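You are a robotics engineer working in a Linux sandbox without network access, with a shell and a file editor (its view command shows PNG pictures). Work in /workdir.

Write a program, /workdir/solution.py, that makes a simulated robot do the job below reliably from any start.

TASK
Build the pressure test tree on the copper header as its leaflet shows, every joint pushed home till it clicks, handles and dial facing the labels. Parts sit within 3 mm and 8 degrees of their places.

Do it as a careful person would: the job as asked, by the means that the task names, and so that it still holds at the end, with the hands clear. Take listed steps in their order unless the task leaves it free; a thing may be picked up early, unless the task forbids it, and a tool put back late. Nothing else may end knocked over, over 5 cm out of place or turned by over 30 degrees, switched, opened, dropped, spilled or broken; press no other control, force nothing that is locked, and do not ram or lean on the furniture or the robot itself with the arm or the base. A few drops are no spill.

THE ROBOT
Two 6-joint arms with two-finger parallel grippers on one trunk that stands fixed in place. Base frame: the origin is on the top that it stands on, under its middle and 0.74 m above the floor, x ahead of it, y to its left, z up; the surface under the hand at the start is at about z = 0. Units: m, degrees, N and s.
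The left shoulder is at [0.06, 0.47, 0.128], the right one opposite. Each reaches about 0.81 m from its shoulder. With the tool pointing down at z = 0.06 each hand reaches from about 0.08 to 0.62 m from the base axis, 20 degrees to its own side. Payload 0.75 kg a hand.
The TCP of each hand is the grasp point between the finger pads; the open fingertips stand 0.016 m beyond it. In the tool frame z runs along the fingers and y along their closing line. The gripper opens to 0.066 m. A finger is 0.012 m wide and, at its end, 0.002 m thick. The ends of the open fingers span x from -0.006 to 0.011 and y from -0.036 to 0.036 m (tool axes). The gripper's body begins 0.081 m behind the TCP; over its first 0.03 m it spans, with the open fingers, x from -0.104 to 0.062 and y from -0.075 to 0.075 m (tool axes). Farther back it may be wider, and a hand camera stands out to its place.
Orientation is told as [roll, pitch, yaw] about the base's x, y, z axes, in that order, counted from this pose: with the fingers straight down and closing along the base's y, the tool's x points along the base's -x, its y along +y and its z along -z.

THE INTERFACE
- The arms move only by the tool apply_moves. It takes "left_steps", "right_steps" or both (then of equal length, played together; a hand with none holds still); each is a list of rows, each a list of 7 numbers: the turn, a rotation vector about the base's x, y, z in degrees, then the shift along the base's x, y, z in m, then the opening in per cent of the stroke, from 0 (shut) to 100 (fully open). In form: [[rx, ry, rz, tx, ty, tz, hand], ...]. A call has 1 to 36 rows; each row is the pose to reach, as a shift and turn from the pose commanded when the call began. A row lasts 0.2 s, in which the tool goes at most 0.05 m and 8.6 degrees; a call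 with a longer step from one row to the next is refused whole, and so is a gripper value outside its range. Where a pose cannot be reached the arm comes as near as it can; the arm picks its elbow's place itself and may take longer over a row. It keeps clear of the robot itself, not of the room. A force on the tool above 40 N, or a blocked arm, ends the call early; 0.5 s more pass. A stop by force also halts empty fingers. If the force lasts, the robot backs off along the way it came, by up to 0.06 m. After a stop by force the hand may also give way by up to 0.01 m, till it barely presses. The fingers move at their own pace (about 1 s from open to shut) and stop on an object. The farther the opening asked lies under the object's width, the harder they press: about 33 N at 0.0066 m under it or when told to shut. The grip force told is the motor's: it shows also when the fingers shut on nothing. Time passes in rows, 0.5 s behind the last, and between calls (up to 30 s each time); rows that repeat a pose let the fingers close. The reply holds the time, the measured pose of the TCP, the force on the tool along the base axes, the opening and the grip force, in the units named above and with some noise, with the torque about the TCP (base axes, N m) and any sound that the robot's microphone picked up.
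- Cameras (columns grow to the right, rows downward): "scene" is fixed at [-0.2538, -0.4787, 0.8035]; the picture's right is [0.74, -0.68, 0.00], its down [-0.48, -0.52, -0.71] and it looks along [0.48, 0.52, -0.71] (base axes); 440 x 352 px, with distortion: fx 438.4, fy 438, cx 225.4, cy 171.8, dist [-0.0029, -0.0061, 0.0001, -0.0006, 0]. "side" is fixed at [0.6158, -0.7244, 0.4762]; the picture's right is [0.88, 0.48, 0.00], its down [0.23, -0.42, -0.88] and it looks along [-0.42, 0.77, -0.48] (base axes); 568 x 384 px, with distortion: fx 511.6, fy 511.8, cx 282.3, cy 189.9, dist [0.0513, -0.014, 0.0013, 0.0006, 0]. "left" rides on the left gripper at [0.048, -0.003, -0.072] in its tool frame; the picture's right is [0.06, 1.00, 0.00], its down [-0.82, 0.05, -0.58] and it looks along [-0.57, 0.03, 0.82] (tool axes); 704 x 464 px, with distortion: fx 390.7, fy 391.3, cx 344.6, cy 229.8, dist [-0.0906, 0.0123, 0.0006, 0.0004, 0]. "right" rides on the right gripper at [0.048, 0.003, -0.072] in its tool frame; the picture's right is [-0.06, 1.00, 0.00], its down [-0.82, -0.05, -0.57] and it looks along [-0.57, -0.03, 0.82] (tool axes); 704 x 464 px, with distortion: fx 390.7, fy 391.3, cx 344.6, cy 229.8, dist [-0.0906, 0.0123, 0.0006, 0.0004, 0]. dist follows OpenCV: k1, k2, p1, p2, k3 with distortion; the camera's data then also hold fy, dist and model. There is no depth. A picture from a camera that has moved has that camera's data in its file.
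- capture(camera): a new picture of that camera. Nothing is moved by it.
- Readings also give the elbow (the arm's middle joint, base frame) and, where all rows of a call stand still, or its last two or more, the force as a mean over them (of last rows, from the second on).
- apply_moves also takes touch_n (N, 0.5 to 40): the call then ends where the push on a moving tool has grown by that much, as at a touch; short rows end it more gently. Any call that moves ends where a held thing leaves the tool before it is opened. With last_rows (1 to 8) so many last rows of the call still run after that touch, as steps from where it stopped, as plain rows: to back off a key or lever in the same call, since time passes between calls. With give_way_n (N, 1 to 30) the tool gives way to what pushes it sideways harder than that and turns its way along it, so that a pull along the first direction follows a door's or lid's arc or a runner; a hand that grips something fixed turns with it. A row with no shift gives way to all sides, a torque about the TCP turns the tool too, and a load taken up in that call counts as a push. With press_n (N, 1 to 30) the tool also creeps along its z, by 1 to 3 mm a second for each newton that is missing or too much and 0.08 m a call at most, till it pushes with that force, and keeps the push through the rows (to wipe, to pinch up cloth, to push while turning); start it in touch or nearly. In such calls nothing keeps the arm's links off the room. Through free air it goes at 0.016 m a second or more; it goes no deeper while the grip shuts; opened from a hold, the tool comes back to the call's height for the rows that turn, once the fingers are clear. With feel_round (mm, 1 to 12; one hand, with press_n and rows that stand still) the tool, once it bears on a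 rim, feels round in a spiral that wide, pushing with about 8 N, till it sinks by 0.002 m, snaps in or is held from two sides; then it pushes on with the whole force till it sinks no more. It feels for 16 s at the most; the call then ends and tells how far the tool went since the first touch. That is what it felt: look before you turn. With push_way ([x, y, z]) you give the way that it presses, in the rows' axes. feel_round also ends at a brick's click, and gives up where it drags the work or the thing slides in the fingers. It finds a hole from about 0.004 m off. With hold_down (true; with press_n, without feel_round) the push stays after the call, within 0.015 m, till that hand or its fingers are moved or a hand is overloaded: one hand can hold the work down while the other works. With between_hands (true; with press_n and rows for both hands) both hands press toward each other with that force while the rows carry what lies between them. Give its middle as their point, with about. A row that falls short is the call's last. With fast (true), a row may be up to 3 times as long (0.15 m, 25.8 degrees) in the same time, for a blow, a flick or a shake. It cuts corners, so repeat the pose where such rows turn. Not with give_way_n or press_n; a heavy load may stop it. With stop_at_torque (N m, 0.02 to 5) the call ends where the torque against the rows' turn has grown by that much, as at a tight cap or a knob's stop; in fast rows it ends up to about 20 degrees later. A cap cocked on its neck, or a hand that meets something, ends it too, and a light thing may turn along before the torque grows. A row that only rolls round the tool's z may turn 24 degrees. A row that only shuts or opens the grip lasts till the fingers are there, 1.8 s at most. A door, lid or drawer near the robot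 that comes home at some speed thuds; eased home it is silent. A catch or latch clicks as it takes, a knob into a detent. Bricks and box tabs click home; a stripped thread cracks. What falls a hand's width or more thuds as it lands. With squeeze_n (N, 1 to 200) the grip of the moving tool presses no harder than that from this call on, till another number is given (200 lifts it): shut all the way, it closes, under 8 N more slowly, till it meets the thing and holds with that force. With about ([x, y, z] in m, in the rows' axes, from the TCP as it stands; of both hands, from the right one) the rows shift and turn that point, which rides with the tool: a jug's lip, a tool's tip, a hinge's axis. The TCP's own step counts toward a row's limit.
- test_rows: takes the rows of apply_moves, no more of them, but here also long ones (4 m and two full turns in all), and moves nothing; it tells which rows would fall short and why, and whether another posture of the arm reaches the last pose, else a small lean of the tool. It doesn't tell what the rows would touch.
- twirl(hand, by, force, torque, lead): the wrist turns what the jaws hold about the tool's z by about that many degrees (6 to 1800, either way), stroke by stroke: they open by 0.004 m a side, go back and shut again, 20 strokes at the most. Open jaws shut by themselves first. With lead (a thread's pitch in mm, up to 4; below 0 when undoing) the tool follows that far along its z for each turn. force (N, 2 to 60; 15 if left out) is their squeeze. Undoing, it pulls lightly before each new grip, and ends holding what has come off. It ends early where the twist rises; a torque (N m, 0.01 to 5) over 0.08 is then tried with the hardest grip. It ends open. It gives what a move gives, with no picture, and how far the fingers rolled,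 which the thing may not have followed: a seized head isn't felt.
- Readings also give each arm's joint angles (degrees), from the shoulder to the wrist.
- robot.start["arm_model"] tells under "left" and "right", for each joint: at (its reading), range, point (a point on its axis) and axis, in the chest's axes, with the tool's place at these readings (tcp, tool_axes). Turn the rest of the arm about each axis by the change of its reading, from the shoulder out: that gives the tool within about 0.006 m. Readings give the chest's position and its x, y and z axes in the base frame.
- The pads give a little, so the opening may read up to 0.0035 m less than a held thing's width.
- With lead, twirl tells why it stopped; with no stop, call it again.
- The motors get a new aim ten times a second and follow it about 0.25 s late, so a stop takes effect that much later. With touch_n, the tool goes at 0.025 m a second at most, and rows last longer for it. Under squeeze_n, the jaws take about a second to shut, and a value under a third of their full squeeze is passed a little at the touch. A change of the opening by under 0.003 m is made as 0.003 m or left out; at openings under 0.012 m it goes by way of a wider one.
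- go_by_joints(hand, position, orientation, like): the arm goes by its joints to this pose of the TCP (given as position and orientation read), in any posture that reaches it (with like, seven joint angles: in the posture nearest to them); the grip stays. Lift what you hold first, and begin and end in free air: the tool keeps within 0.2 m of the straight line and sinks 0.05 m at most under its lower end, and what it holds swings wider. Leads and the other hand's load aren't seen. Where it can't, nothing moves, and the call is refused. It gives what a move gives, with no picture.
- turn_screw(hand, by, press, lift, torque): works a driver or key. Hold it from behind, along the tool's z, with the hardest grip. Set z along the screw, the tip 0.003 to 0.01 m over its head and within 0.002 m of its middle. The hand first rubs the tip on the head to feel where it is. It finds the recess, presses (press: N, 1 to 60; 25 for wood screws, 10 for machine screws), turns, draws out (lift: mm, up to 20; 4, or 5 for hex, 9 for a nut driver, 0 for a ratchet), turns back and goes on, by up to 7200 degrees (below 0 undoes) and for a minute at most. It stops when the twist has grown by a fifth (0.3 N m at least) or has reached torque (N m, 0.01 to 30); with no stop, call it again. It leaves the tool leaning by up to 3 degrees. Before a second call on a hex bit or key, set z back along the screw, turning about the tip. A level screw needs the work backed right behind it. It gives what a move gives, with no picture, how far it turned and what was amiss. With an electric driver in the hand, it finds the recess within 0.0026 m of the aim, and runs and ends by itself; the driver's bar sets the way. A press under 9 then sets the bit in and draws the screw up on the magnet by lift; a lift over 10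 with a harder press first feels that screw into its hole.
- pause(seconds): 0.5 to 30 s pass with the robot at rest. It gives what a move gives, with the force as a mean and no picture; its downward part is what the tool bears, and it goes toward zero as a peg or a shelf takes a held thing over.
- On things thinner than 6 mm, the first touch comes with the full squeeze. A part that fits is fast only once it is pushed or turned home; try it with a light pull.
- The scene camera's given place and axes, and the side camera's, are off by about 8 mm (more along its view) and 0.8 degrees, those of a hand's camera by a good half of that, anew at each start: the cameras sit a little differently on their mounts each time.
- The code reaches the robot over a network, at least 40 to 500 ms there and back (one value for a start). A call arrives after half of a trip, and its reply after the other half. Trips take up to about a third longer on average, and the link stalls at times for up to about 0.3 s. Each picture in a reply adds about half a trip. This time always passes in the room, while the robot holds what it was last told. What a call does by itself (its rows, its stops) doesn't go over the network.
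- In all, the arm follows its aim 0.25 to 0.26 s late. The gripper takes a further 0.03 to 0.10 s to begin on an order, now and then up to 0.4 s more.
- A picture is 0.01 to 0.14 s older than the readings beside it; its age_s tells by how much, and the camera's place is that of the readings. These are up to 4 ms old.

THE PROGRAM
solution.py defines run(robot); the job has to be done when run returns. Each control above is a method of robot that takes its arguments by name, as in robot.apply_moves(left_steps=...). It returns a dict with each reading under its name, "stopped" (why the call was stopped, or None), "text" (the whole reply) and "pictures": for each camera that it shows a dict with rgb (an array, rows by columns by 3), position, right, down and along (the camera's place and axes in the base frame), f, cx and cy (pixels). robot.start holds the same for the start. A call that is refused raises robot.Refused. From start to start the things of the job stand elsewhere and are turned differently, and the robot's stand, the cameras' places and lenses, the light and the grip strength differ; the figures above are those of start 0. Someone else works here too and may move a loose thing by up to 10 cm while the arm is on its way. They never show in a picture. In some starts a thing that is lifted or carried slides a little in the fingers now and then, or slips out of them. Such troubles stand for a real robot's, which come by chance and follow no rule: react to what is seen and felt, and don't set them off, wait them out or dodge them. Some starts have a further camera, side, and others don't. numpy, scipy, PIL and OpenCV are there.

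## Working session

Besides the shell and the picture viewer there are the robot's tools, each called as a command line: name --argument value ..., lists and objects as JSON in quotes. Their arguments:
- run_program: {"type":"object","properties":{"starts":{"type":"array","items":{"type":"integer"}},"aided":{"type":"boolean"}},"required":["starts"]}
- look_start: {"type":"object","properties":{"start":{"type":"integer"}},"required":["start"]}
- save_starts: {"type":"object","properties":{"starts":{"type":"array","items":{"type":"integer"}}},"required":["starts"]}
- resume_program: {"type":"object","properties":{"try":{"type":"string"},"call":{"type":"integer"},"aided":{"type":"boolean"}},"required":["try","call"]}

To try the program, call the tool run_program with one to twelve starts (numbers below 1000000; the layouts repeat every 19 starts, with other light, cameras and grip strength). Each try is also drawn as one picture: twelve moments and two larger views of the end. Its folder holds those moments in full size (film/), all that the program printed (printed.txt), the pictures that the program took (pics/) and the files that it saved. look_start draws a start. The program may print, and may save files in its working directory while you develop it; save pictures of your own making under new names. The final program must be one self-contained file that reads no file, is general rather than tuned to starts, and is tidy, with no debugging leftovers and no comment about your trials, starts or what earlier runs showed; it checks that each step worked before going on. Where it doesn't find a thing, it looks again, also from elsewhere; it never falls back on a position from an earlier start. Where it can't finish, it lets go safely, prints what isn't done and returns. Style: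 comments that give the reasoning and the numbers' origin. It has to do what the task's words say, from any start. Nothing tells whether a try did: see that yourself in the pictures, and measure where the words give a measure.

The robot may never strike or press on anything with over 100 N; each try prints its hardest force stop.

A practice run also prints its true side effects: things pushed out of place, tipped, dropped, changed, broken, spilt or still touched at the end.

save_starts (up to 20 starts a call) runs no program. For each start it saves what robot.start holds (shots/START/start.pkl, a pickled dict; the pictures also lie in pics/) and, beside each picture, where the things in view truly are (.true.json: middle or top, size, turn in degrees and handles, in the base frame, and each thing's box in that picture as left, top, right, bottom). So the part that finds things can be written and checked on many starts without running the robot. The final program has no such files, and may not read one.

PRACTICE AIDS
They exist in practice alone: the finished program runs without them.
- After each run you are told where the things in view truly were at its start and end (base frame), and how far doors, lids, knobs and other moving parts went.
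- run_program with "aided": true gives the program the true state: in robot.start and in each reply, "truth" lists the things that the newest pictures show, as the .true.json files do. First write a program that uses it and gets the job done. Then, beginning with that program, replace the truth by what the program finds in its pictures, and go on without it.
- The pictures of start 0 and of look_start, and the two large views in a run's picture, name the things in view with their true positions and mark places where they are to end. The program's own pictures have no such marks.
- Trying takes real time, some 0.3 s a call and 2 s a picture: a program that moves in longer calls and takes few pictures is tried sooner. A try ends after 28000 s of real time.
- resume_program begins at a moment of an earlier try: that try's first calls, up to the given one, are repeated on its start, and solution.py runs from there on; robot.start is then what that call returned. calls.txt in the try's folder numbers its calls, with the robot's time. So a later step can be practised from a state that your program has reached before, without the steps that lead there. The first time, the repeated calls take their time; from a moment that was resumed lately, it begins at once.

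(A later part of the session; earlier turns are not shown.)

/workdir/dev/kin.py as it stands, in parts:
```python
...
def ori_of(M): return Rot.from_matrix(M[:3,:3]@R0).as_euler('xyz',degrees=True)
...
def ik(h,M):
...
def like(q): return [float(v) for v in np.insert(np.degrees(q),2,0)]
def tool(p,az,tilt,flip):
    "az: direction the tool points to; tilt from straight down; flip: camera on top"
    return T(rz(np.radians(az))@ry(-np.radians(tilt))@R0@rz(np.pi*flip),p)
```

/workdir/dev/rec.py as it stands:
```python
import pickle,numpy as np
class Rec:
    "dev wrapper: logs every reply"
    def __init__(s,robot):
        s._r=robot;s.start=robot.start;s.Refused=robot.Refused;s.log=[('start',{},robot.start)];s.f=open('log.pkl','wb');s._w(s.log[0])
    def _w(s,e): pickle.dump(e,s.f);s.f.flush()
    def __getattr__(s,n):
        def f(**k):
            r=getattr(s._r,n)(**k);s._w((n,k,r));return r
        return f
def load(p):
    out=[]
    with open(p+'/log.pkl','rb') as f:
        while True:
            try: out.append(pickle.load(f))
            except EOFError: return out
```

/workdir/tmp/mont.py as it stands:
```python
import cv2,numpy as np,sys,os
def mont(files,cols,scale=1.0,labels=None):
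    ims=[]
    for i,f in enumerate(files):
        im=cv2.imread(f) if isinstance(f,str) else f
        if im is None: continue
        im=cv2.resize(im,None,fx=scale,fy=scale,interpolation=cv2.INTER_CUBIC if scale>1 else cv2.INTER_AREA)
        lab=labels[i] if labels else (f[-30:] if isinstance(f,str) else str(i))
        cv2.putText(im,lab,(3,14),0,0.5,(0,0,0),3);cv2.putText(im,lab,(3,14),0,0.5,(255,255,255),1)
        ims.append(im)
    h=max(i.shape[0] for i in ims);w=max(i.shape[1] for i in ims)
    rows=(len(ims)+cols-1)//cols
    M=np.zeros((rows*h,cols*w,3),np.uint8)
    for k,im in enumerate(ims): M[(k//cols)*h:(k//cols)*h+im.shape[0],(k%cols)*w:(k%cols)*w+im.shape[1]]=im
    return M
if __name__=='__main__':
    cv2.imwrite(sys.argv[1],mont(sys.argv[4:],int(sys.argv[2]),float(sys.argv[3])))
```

View /workdir/tmp/m1.png

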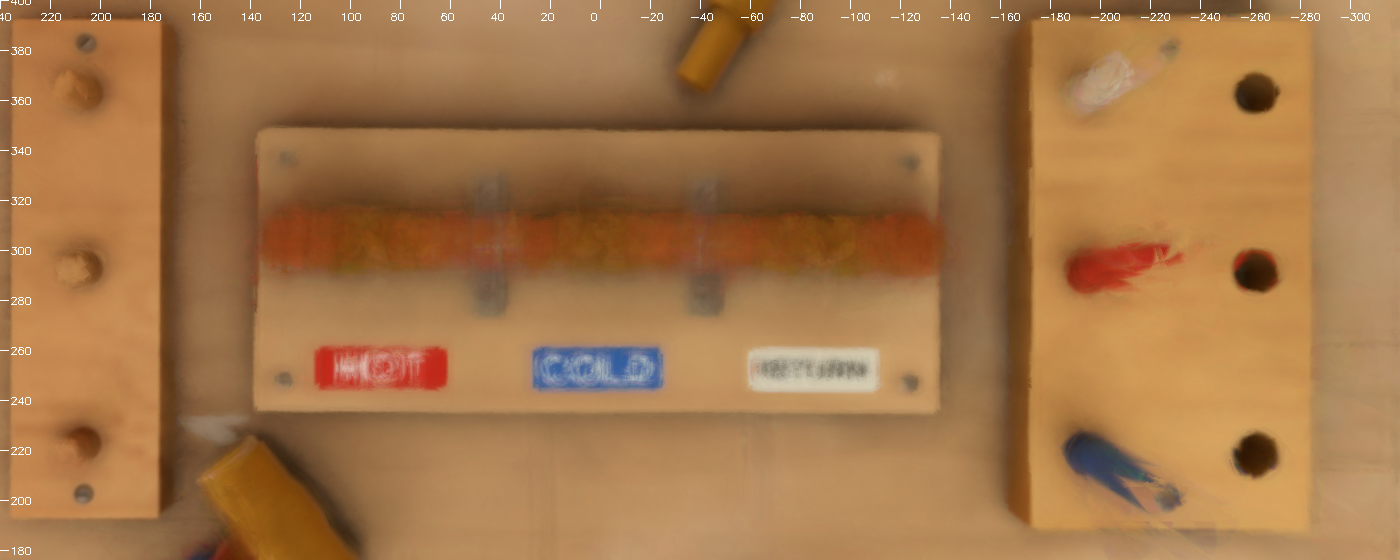

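```bash
cd /workdir; cat tmp/o1.txt | head -3; pkill -f dev/sfm.py; cat > solution.py <<'E'
import sys; sys.path.insert(0,'/workdir/dev')
from kin import *
from rec import Rec
def run(robot):
    robot=Rec(robot)
    tr={t['name']:t for t in robot.start['truth']}
    hy=tr['red riser pipe']['centre'][1]+0.192
    park={'left':tool([.30,.47,.25],0,0,0),'right':tool([.30,-.47,.25],0,0,0)}
    def go(h,M):
        s=[k for k in ik(h,M) if k[4]>0]
        if not s: print('no ik');return
        try:
            return robot.go_by_joints(hand=h,position=[float(v) for v in M[:3,3]],orientation=[float(v) for v in ori_of(M)],like=like(s[0]))
        except robot.Refused as e: print('refused',e)
    def cap(h): robot.pause(seconds=.5);robot.capture(camera=h)
    for h in ('right','left'): r=go(h,park[h])
    for h,sg in (('left',1),('right',-1)):
        go(h,tool([.2,.2*sg,.15],0,-20,0))
        for o in (100,70,40,20,0,100):
            robot.apply_moves(**{h+'_steps':[[0,0,0,0,0,0,o]]*3});cap(h)
        go(h,park[h])
    if hy>.01: return
    # gripper seen by the other hand
    for yaw in (0,-90,90):
        go('left',tool([.25,.1,.25],yaw,0,0))
        go('right',tool([.25,-.12,.30],90,60,0));cap('right')
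    go('left',park['left'])
    go('right',tool([.45,-.085+tr['pressure test tree leaflet']['centre'][1]-.07,.115],0,25,0));cap('right')
    go('right',park['right'])
    for n,t in tr.items():
        if not any(k in n for k in ('valve','gauge','nipple','arrestor')): continue
        c=np.array(t['centre']);h='left' if c[1]>0 else 'right'
        for az,tilt,flip in ((0,-15,0),(60,-15,0),(-60,-15,0),(0,15,0),(50,15,0),(-50,15,0),(0,10,1)):
            if c[0]>.38 and az==0 and tilt>0: continue
            if go(h,tool([c[0],c[1],.10],az,tilt,flip)): cap(h)
        go(h,tool([c[0]-.03,c[1],.2],0,0,0));go(h,park[h])
E
```

```text
1566 8987
median err 0.2951260943014154
0 l 103 rot [-1.5  1.1  0.5] dTCP [ 4.  -6.6  4.1] [ 47.7  -5.9 103.2  -0.6  88.4 -10.8]
```

run_program --starts '[0,5,1,2]' --aided true

```text
start 0: the program ran to its end; ended at 268 s after 182 calls; force stops 0; side effects: none; picture: runs/006_start0/film.png
truly, at the start (base frame, m): red riser pipe middle [0.29, -0.192, 0.036], turned -90.0 degrees; red push-fit valve middle [0.185, 0.131, 0.017], turned 128.0 degrees; hammer arrestor middle [0.436, -0.226, 0.013], turned -33.0 degrees; blue riser pipe middle [0.22, -0.192, 0.036], turned -90.0 degrees; blue push-fit valve middle [0.146, 0.156, 0.017], turned 13.0 degrees; test gauge middle [0.09, -0.117, 0.011], turned 146.0 degrees; white riser pipe middle [0.36, -0.192, 0.036], turned -90.0 degrees; white push-fit valve middle [0.124, -0.061, 0.021], turned -158.0 degrees; air fill nipple middle [0.394, -0.055, 0.011], turned 58.0 degrees; pressure test tree leaflet middle [0.566, 0.058, 0.133], turned -88.0 degrees; shower trim plate middle [0.285, -0.48, 0.017], turned -90.0 degrees; shower lever middle [0.43, -0.488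, 0.018], turned 180.0 degrees
truly, at the end (base frame, m): red riser pipe middle [0.29, -0.192, 0.036], turned -90.0 degrees; red push-fit valve middle [0.185, 0.131, 0.017], turned 128.0 degrees; hammer arrestor middle [0.436, -0.226, 0.013], turned -33.0 degrees; blue riser pipe middle [0.22, -0.192, 0.036], turned -90.0 degrees; blue push-fit valve middle [0.146, 0.156, 0.017], turned 13.0 degrees; test gauge middle [0.09, -0.117, 0.011], turned 146.0 degrees; white riser pipe middle [0.36, -0.192, 0.036], turned -90.0 degrees; white push-fit valve middle [0.124, -0.061, 0.021], turned -158.0 degrees; air fill nipple middle [0.394, -0.055, 0.011], turned 58.0 degrees; shower trim plate middle [0.285, -0.48, 0.017], turned -90.0 degrees; shower lever middle [0.43, -0.488, 0.018], turned 180.0 degrees; shower valve leaflet middle [0.589, -0.72, 0.133], turned -90.0 degrees
no ik

start 5: the program ran to its end; ended at 218 s after 182 calls; force stops 0; side effects: none; picture: runs/006_start5/film.png
truly, at the start (base frame, m): red riser pipe middle [0.29, -0.192, 0.036], turned -90.0 degrees; red push-fit valve middle [0.409, 0.302, 0.02], turned 86.0 degrees; hammer arrestor middle [0.175, -0.305, 0.013], turned -78.0 degrees; blue riser pipe middle [0.22, -0.192, 0.036], turned -90.0 degrees; blue push-fit valve middle [0.252, 0.215, 0.029], turned -25.0 degrees; test gauge middle [0.333, -0.325, 0.011], turned -100.0 degrees; white riser pipe middle [0.36, -0.192, 0.036], turned -90.0 degrees; white push-fit valve middle [0.413, 0.058, 0.02], turned -110.0 degrees; air fill nipple middle [0.215, -0.055, 0.011], turned 20.0 degrees; pressure test tree leaflet middle [0.589, 0.0, 0.133], turned -90.0 degrees; shower trim plate middle [0.285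, -0.48, 0.017], turned -90.0 degrees; shower lever middle [0.43, -0.488, 0.018], turned 180.0 degrees
truly, at the end (base frame, m): red riser pipe middle [0.29, -0.192, 0.036], turned -90.0 degrees; red push-fit valve middle [0.409, 0.302, 0.02], turned 86.0 degrees; hammer arrestor middle [0.175, -0.305, 0.013], turned -78.0 degrees; blue riser pipe middle [0.22, -0.192, 0.036], turned -90.0 degrees; blue push-fit valve middle [0.252, 0.215, 0.029], turned -25.0 degrees; test gauge middle [0.333, -0.325, 0.011], turned -100.0 degrees; white riser pipe middle [0.36, -0.192, 0.036], turned -90.0 degrees; white push-fit valve middle [0.413, 0.058, 0.02], turned -110.0 degrees; air fill nipple middle [0.215, -0.055, 0.011], turned 20.0 degrees; shower trim plate middle [0.285, -0.48, 0.017], turned -90.0 degrees; shower lever middle [0.43, -0.488, 0.018], turned 180.0 degrees; shower valve leaflet middle [0.589, -0.72, 0.133], turned -90.0 degrees
no ik

start 1: the program ran to its end; ended at 60 s after 42 calls; force stops 0; side effects: none; picture: runs/006_start1/film.png
truly, at the start (base frame, m): red riser pipe middle [0.29, -0.092, 0.036], turned -90.0 degrees; red push-fit valve middle [0.21, 0.029, 0.017], turned -36.0 degrees; hammer arrestor middle [0.12, 0.081, 0.013], turned -141.0 degrees; blue riser pipe middle [0.22, -0.092, 0.036], turned -90.0 degrees; blue push-fit valve middle [0.428, 0.106, 0.02], turned 10.0 degrees; test gauge middle [0.281, -0.265, 0.011], turned 81.0 degrees; white riser pipe middle [0.36, -0.092, 0.036], turned -90.0 degrees; white push-fit valve middle [0.328, 0.381, 0.017], turned -173.0 degrees; air fill nipple middle [0.409, 0.002, 0.011], turned 8.0 degrees; pressure test tree leaflet middle [0.575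, 0.07, 0.133], turned -88.0 degrees; shower trim plate middle [0.285, -0.38, 0.017], turned -90.0 degrees; shower lever middle [0.43, -0.388, 0.018], turned 180.0 degrees
truly, at the end (base frame, m): red riser pipe middle [0.29, -0.092, 0.036], turned -90.0 degrees; red push-fit valve middle [0.21, 0.029, 0.017], turned -36.0 degrees; hammer arrestor middle [0.12, 0.081, 0.013], turned -141.0 degrees; blue riser pipe middle [0.22, -0.092, 0.036], turned -90.0 degrees; blue push-fit valve middle [0.428, 0.106, 0.02], turned 10.0 degrees; test gauge middle [0.281, -0.265, 0.011], turned 81.0 degrees; white riser pipe middle [0.36, -0.092, 0.036], turned -90.0 degrees; white push-fit valve middle [0.328, 0.381, 0.017], turned -173.0 degrees; air fill nipple middle [0.409, 0.002, 0.011], turned 8.0 degrees; shower trim plate middle [0.285, -0.38, 0.017], turned -90.0 degrees; shower lever middle [0.43, -0.388, 0.018], turned 180.0 degrees; shower valve leaflet middle [0.589, -0.62, 0.133], turned -90.0 degrees; chrome sleeve middle [0.368, -0.8, 0.025], turned -90.0 degrees

start 2: the program ran to its end; ended at 47 s after 42 calls; force stops 0; side effects: none; picture: runs/006_start2/film.png
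truly, at the start (base frame, m): red riser pipe middle [0.29, 0.008, 0.036], turned -90.0 degrees; red push-fit valve middle [0.399, 0.439, 0.02], turned -164.0 degrees; hammer arrestor middle [0.408, -0.128, 0.013], turned -176.0 degrees; blue riser pipe middle [0.22, 0.008, 0.036], turned -90.0 degrees; blue push-fit valve middle [0.078, 0.21, 0.02], turned 138.0 degrees; test gauge middle [0.168, 0.143, 0.011], turned -49.0 degrees; white riser pipe middle [0.36, 0.008, 0.036], turned -90.0 degrees; white push-fit valve middle [0.106, 0.277, 0.02], turned -169.0 degrees; air fill nipple middle [0.421, 0.088, 0.011], turned -44.0 degrees; pressure test tree leaflet middle [0.589, 0.2, 0.133], turned -90.0 degrees; shower trim plate middle [0.285, -0.28, 0.017], turned -90.0 degrees; shower lever middle [0.43, -0.288, 0.018], turned 180.0 degrees
truly, at the end (base frame, m): red riser pipe middle [0.29, 0.008, 0.036], turned -90.0 degrees; red push-fit valve middle [0.399, 0.439, 0.02], turned -164.0 degrees; hammer arrestor middle [0.408, -0.128, 0.013], turned -176.0 degrees; blue riser pipe middle [0.22, 0.008, 0.036], turned -90.0 degrees; blue push-fit valve middle [0.078, 0.21, 0.02], turned 138.0 degrees; test gauge middle [0.168, 0.143, 0.011], turned -49.0 degrees; white riser pipe middle [0.36, 0.008, 0.036], turned -90.0 degrees; white push-fit valve middle [0.106, 0.277, 0.02], turned -169.0 degrees; air fill nipple middle [0.421, 0.088, 0.011], turned -44.0 degrees; shower trim plate middle [0.285, -0.28, 0.017], turned -90.0 degrees; shower lever middle [0.43, -0.288, 0.018], turned 180.0 degrees; chrome sleeve middle [0.368, -0.7, 0.025], turned -90.0 degrees; shower valve leaflet middle [0.589, -0.52, 0.133], turned -90.0 degrees; pressure test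 tree leaflet middle [0.589, 0.2, 0.133], turned -90.0 degrees
```

```bash
cd /workdir; python3 dev/kfit.py runs/005_start1 2>&1 | head -4; python3 - <<'E'
import sys,glob; sys.path.insert(0,'tmp');sys.path.insert(0,'dev')
from mont import *
from rec import load
L=load('runs/006_start5')
ims=[list(r['pictures'].values())[0]['rgb'][:,:,::-1].copy() for n,k,r in L if n=='capture']
print(len(ims),[r['left_opening'] for n,k,r in L if n=='pause'][:6])
g=lambda im:(255*(im/255.)**.7).astype('u1')
cv2.imwrite('tmp/m1.png',mont([g(ims[i]) for i in (0,2,4,6,8,10,12,13,14)]+[ims[15][::-1,::-1].copy()] if 0 else [g(ims[i]) for i in (0,2,4,6,12,13,14)]+[ims[15][::-1,::-1].copy()],3,.9))
E
```

```text
Traceback (most recent call last):
  File "/workdir/dev/kfit.py", line 18, in <module>
    h=v['h'];q0=q_of(v['r'],h);v['M']=pose_of(v['r'],h);v['q']=min(ik(h,v['M']),key=lambda k:np.abs(k-q0).sum());v['g']=grav(h,v['q'])
                                                               ~~~^^^^^^^^^^^^^^^^^^^^^^^^^^^^^^^^^^^^^^^^^^^^^^
53 [0.066, 0.046, 0.026, 0.013, 0.0, 0.066]
```

View /workdir/tmp/m1.png

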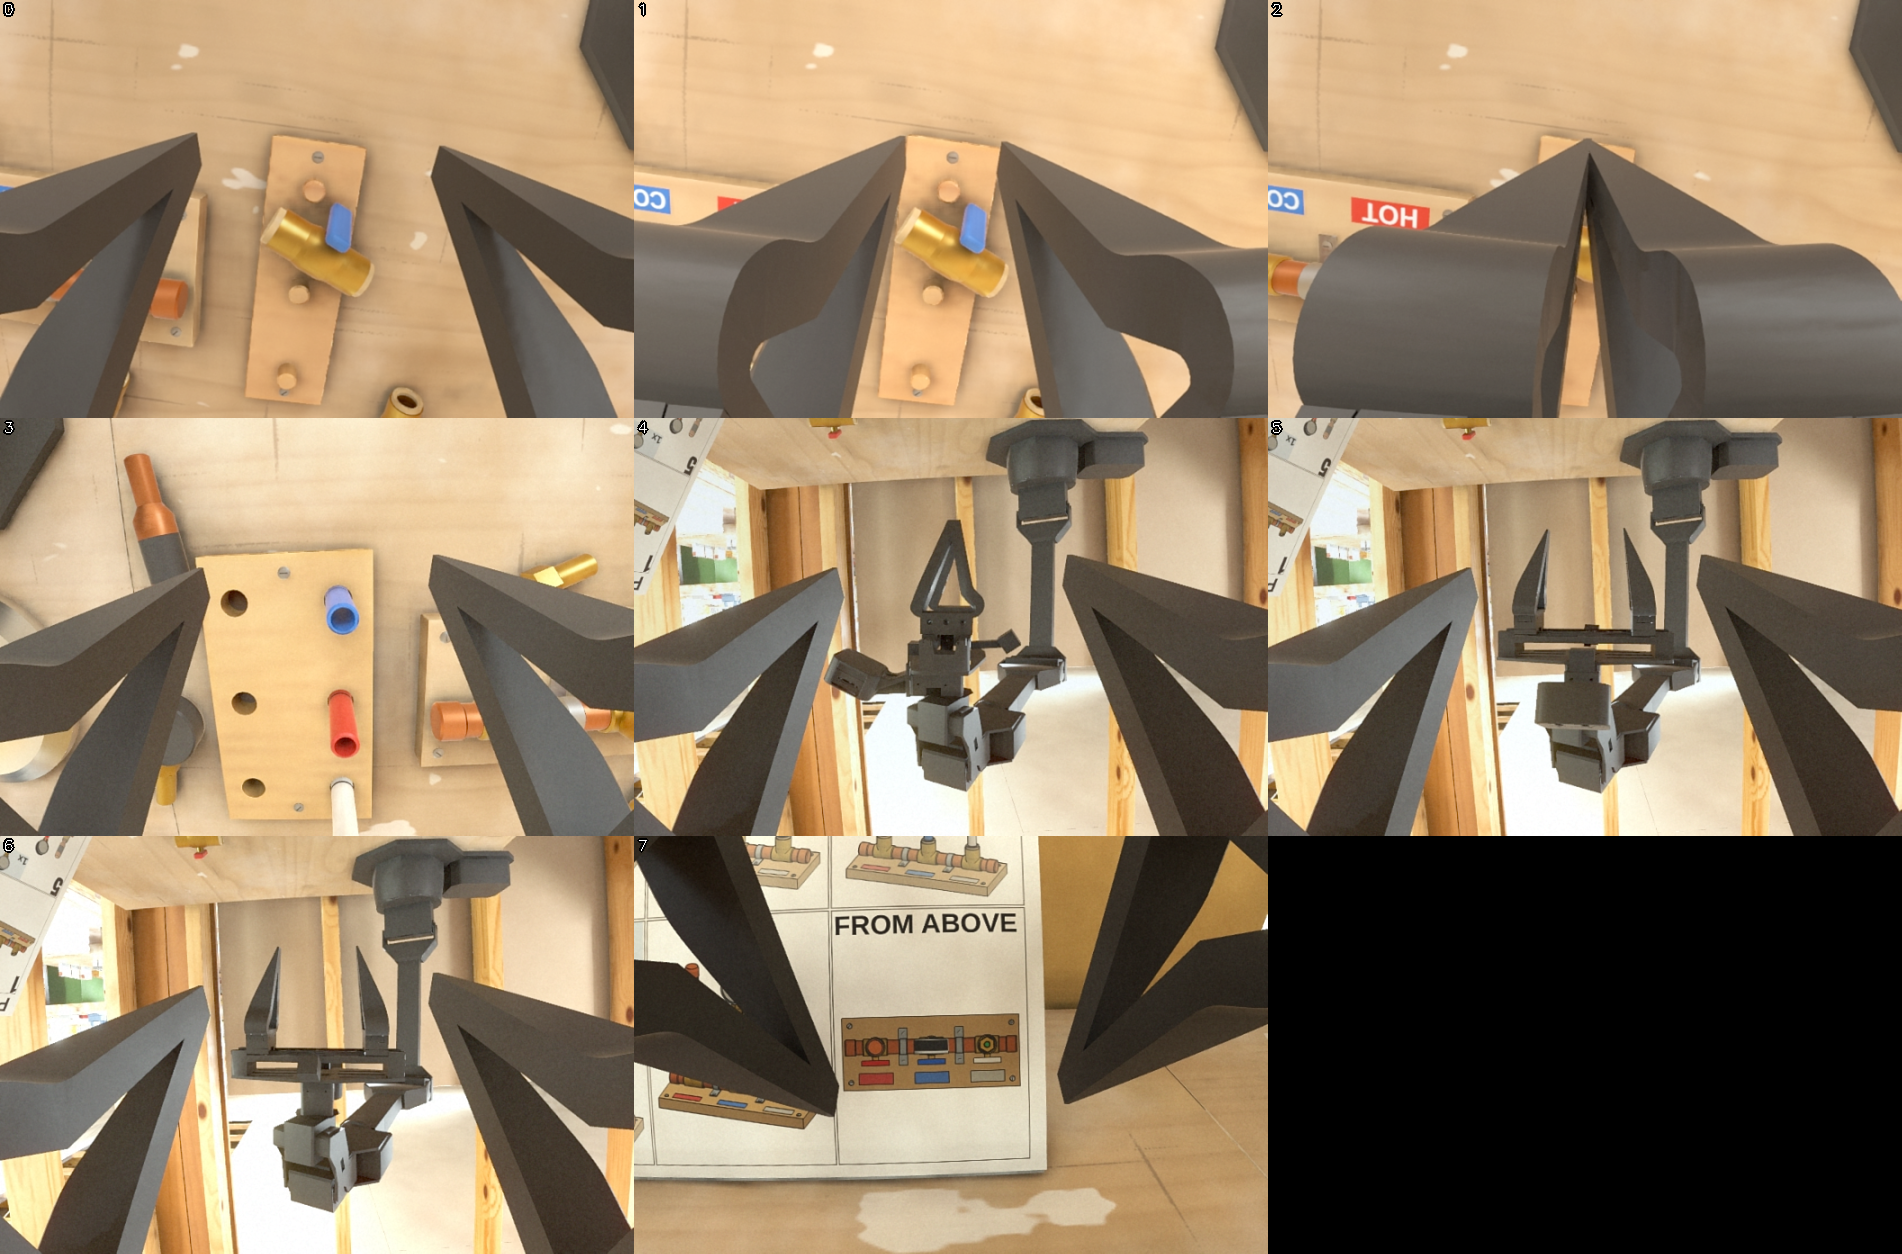

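```bash
cd /workdir; python3 - <<'E'
import sys,glob; sys.path.insert(0,'tmp');sys.path.insert(0,'dev')
from mont import *
from rec import load
L=load('runs/006_start0')
ims=[list(r['pictures'].values())[0]['rgb'][:,:,::-1].copy() for n,k,r in L if n=='capture']
cv2.imwrite('tmp/m1.png',mont([im[0:330,130:570] for im in ims[16:]],8,.55,[str(i) for i in range(16,99)]))
E
```

```text
(no output)
```

View /workdir/tmp/m1.png

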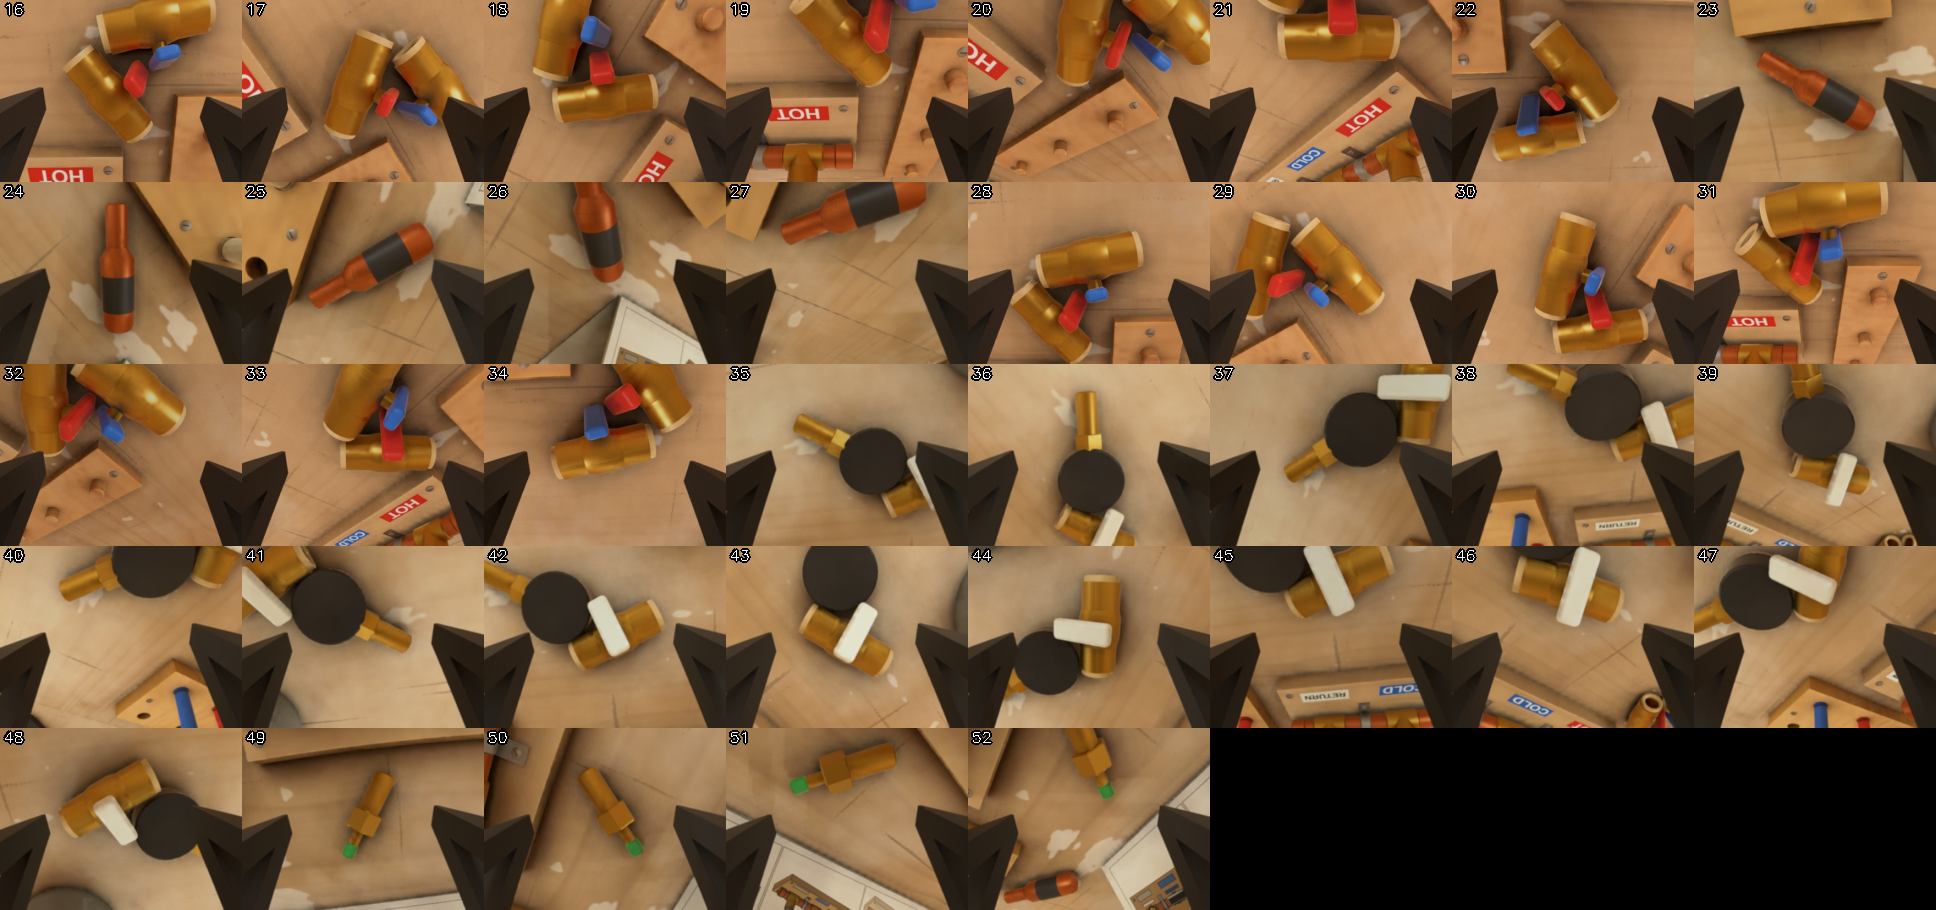

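```bash
cd /workdir; python3 - <<'E'
import sys,glob; sys.path.insert(0,'tmp');sys.path.insert(0,'dev')
from mont import *
f=lambda n:cv2.imread(f'runs/004_start1/pics/{n}_left.png')[::-1,::-1]
up=lambda im,s:cv2.resize(np.ascontiguousarray(im),None,fx=s,fy=s,interpolation=cv2.INTER_CUBIC)
a=up(f('023')[250:440,210:500],3);b=up(f('016')[200:390,230:520],3);c=up(f('021')[220:380,210:480],3.2)
d=up((255*(f('004')[160:350,220:510]/255.)**.7).astype('u1'),3)
cv2.imwrite('tmp/m1.png',mont([a,b,c,d],2,1))
E
```

```text
(no output)
```

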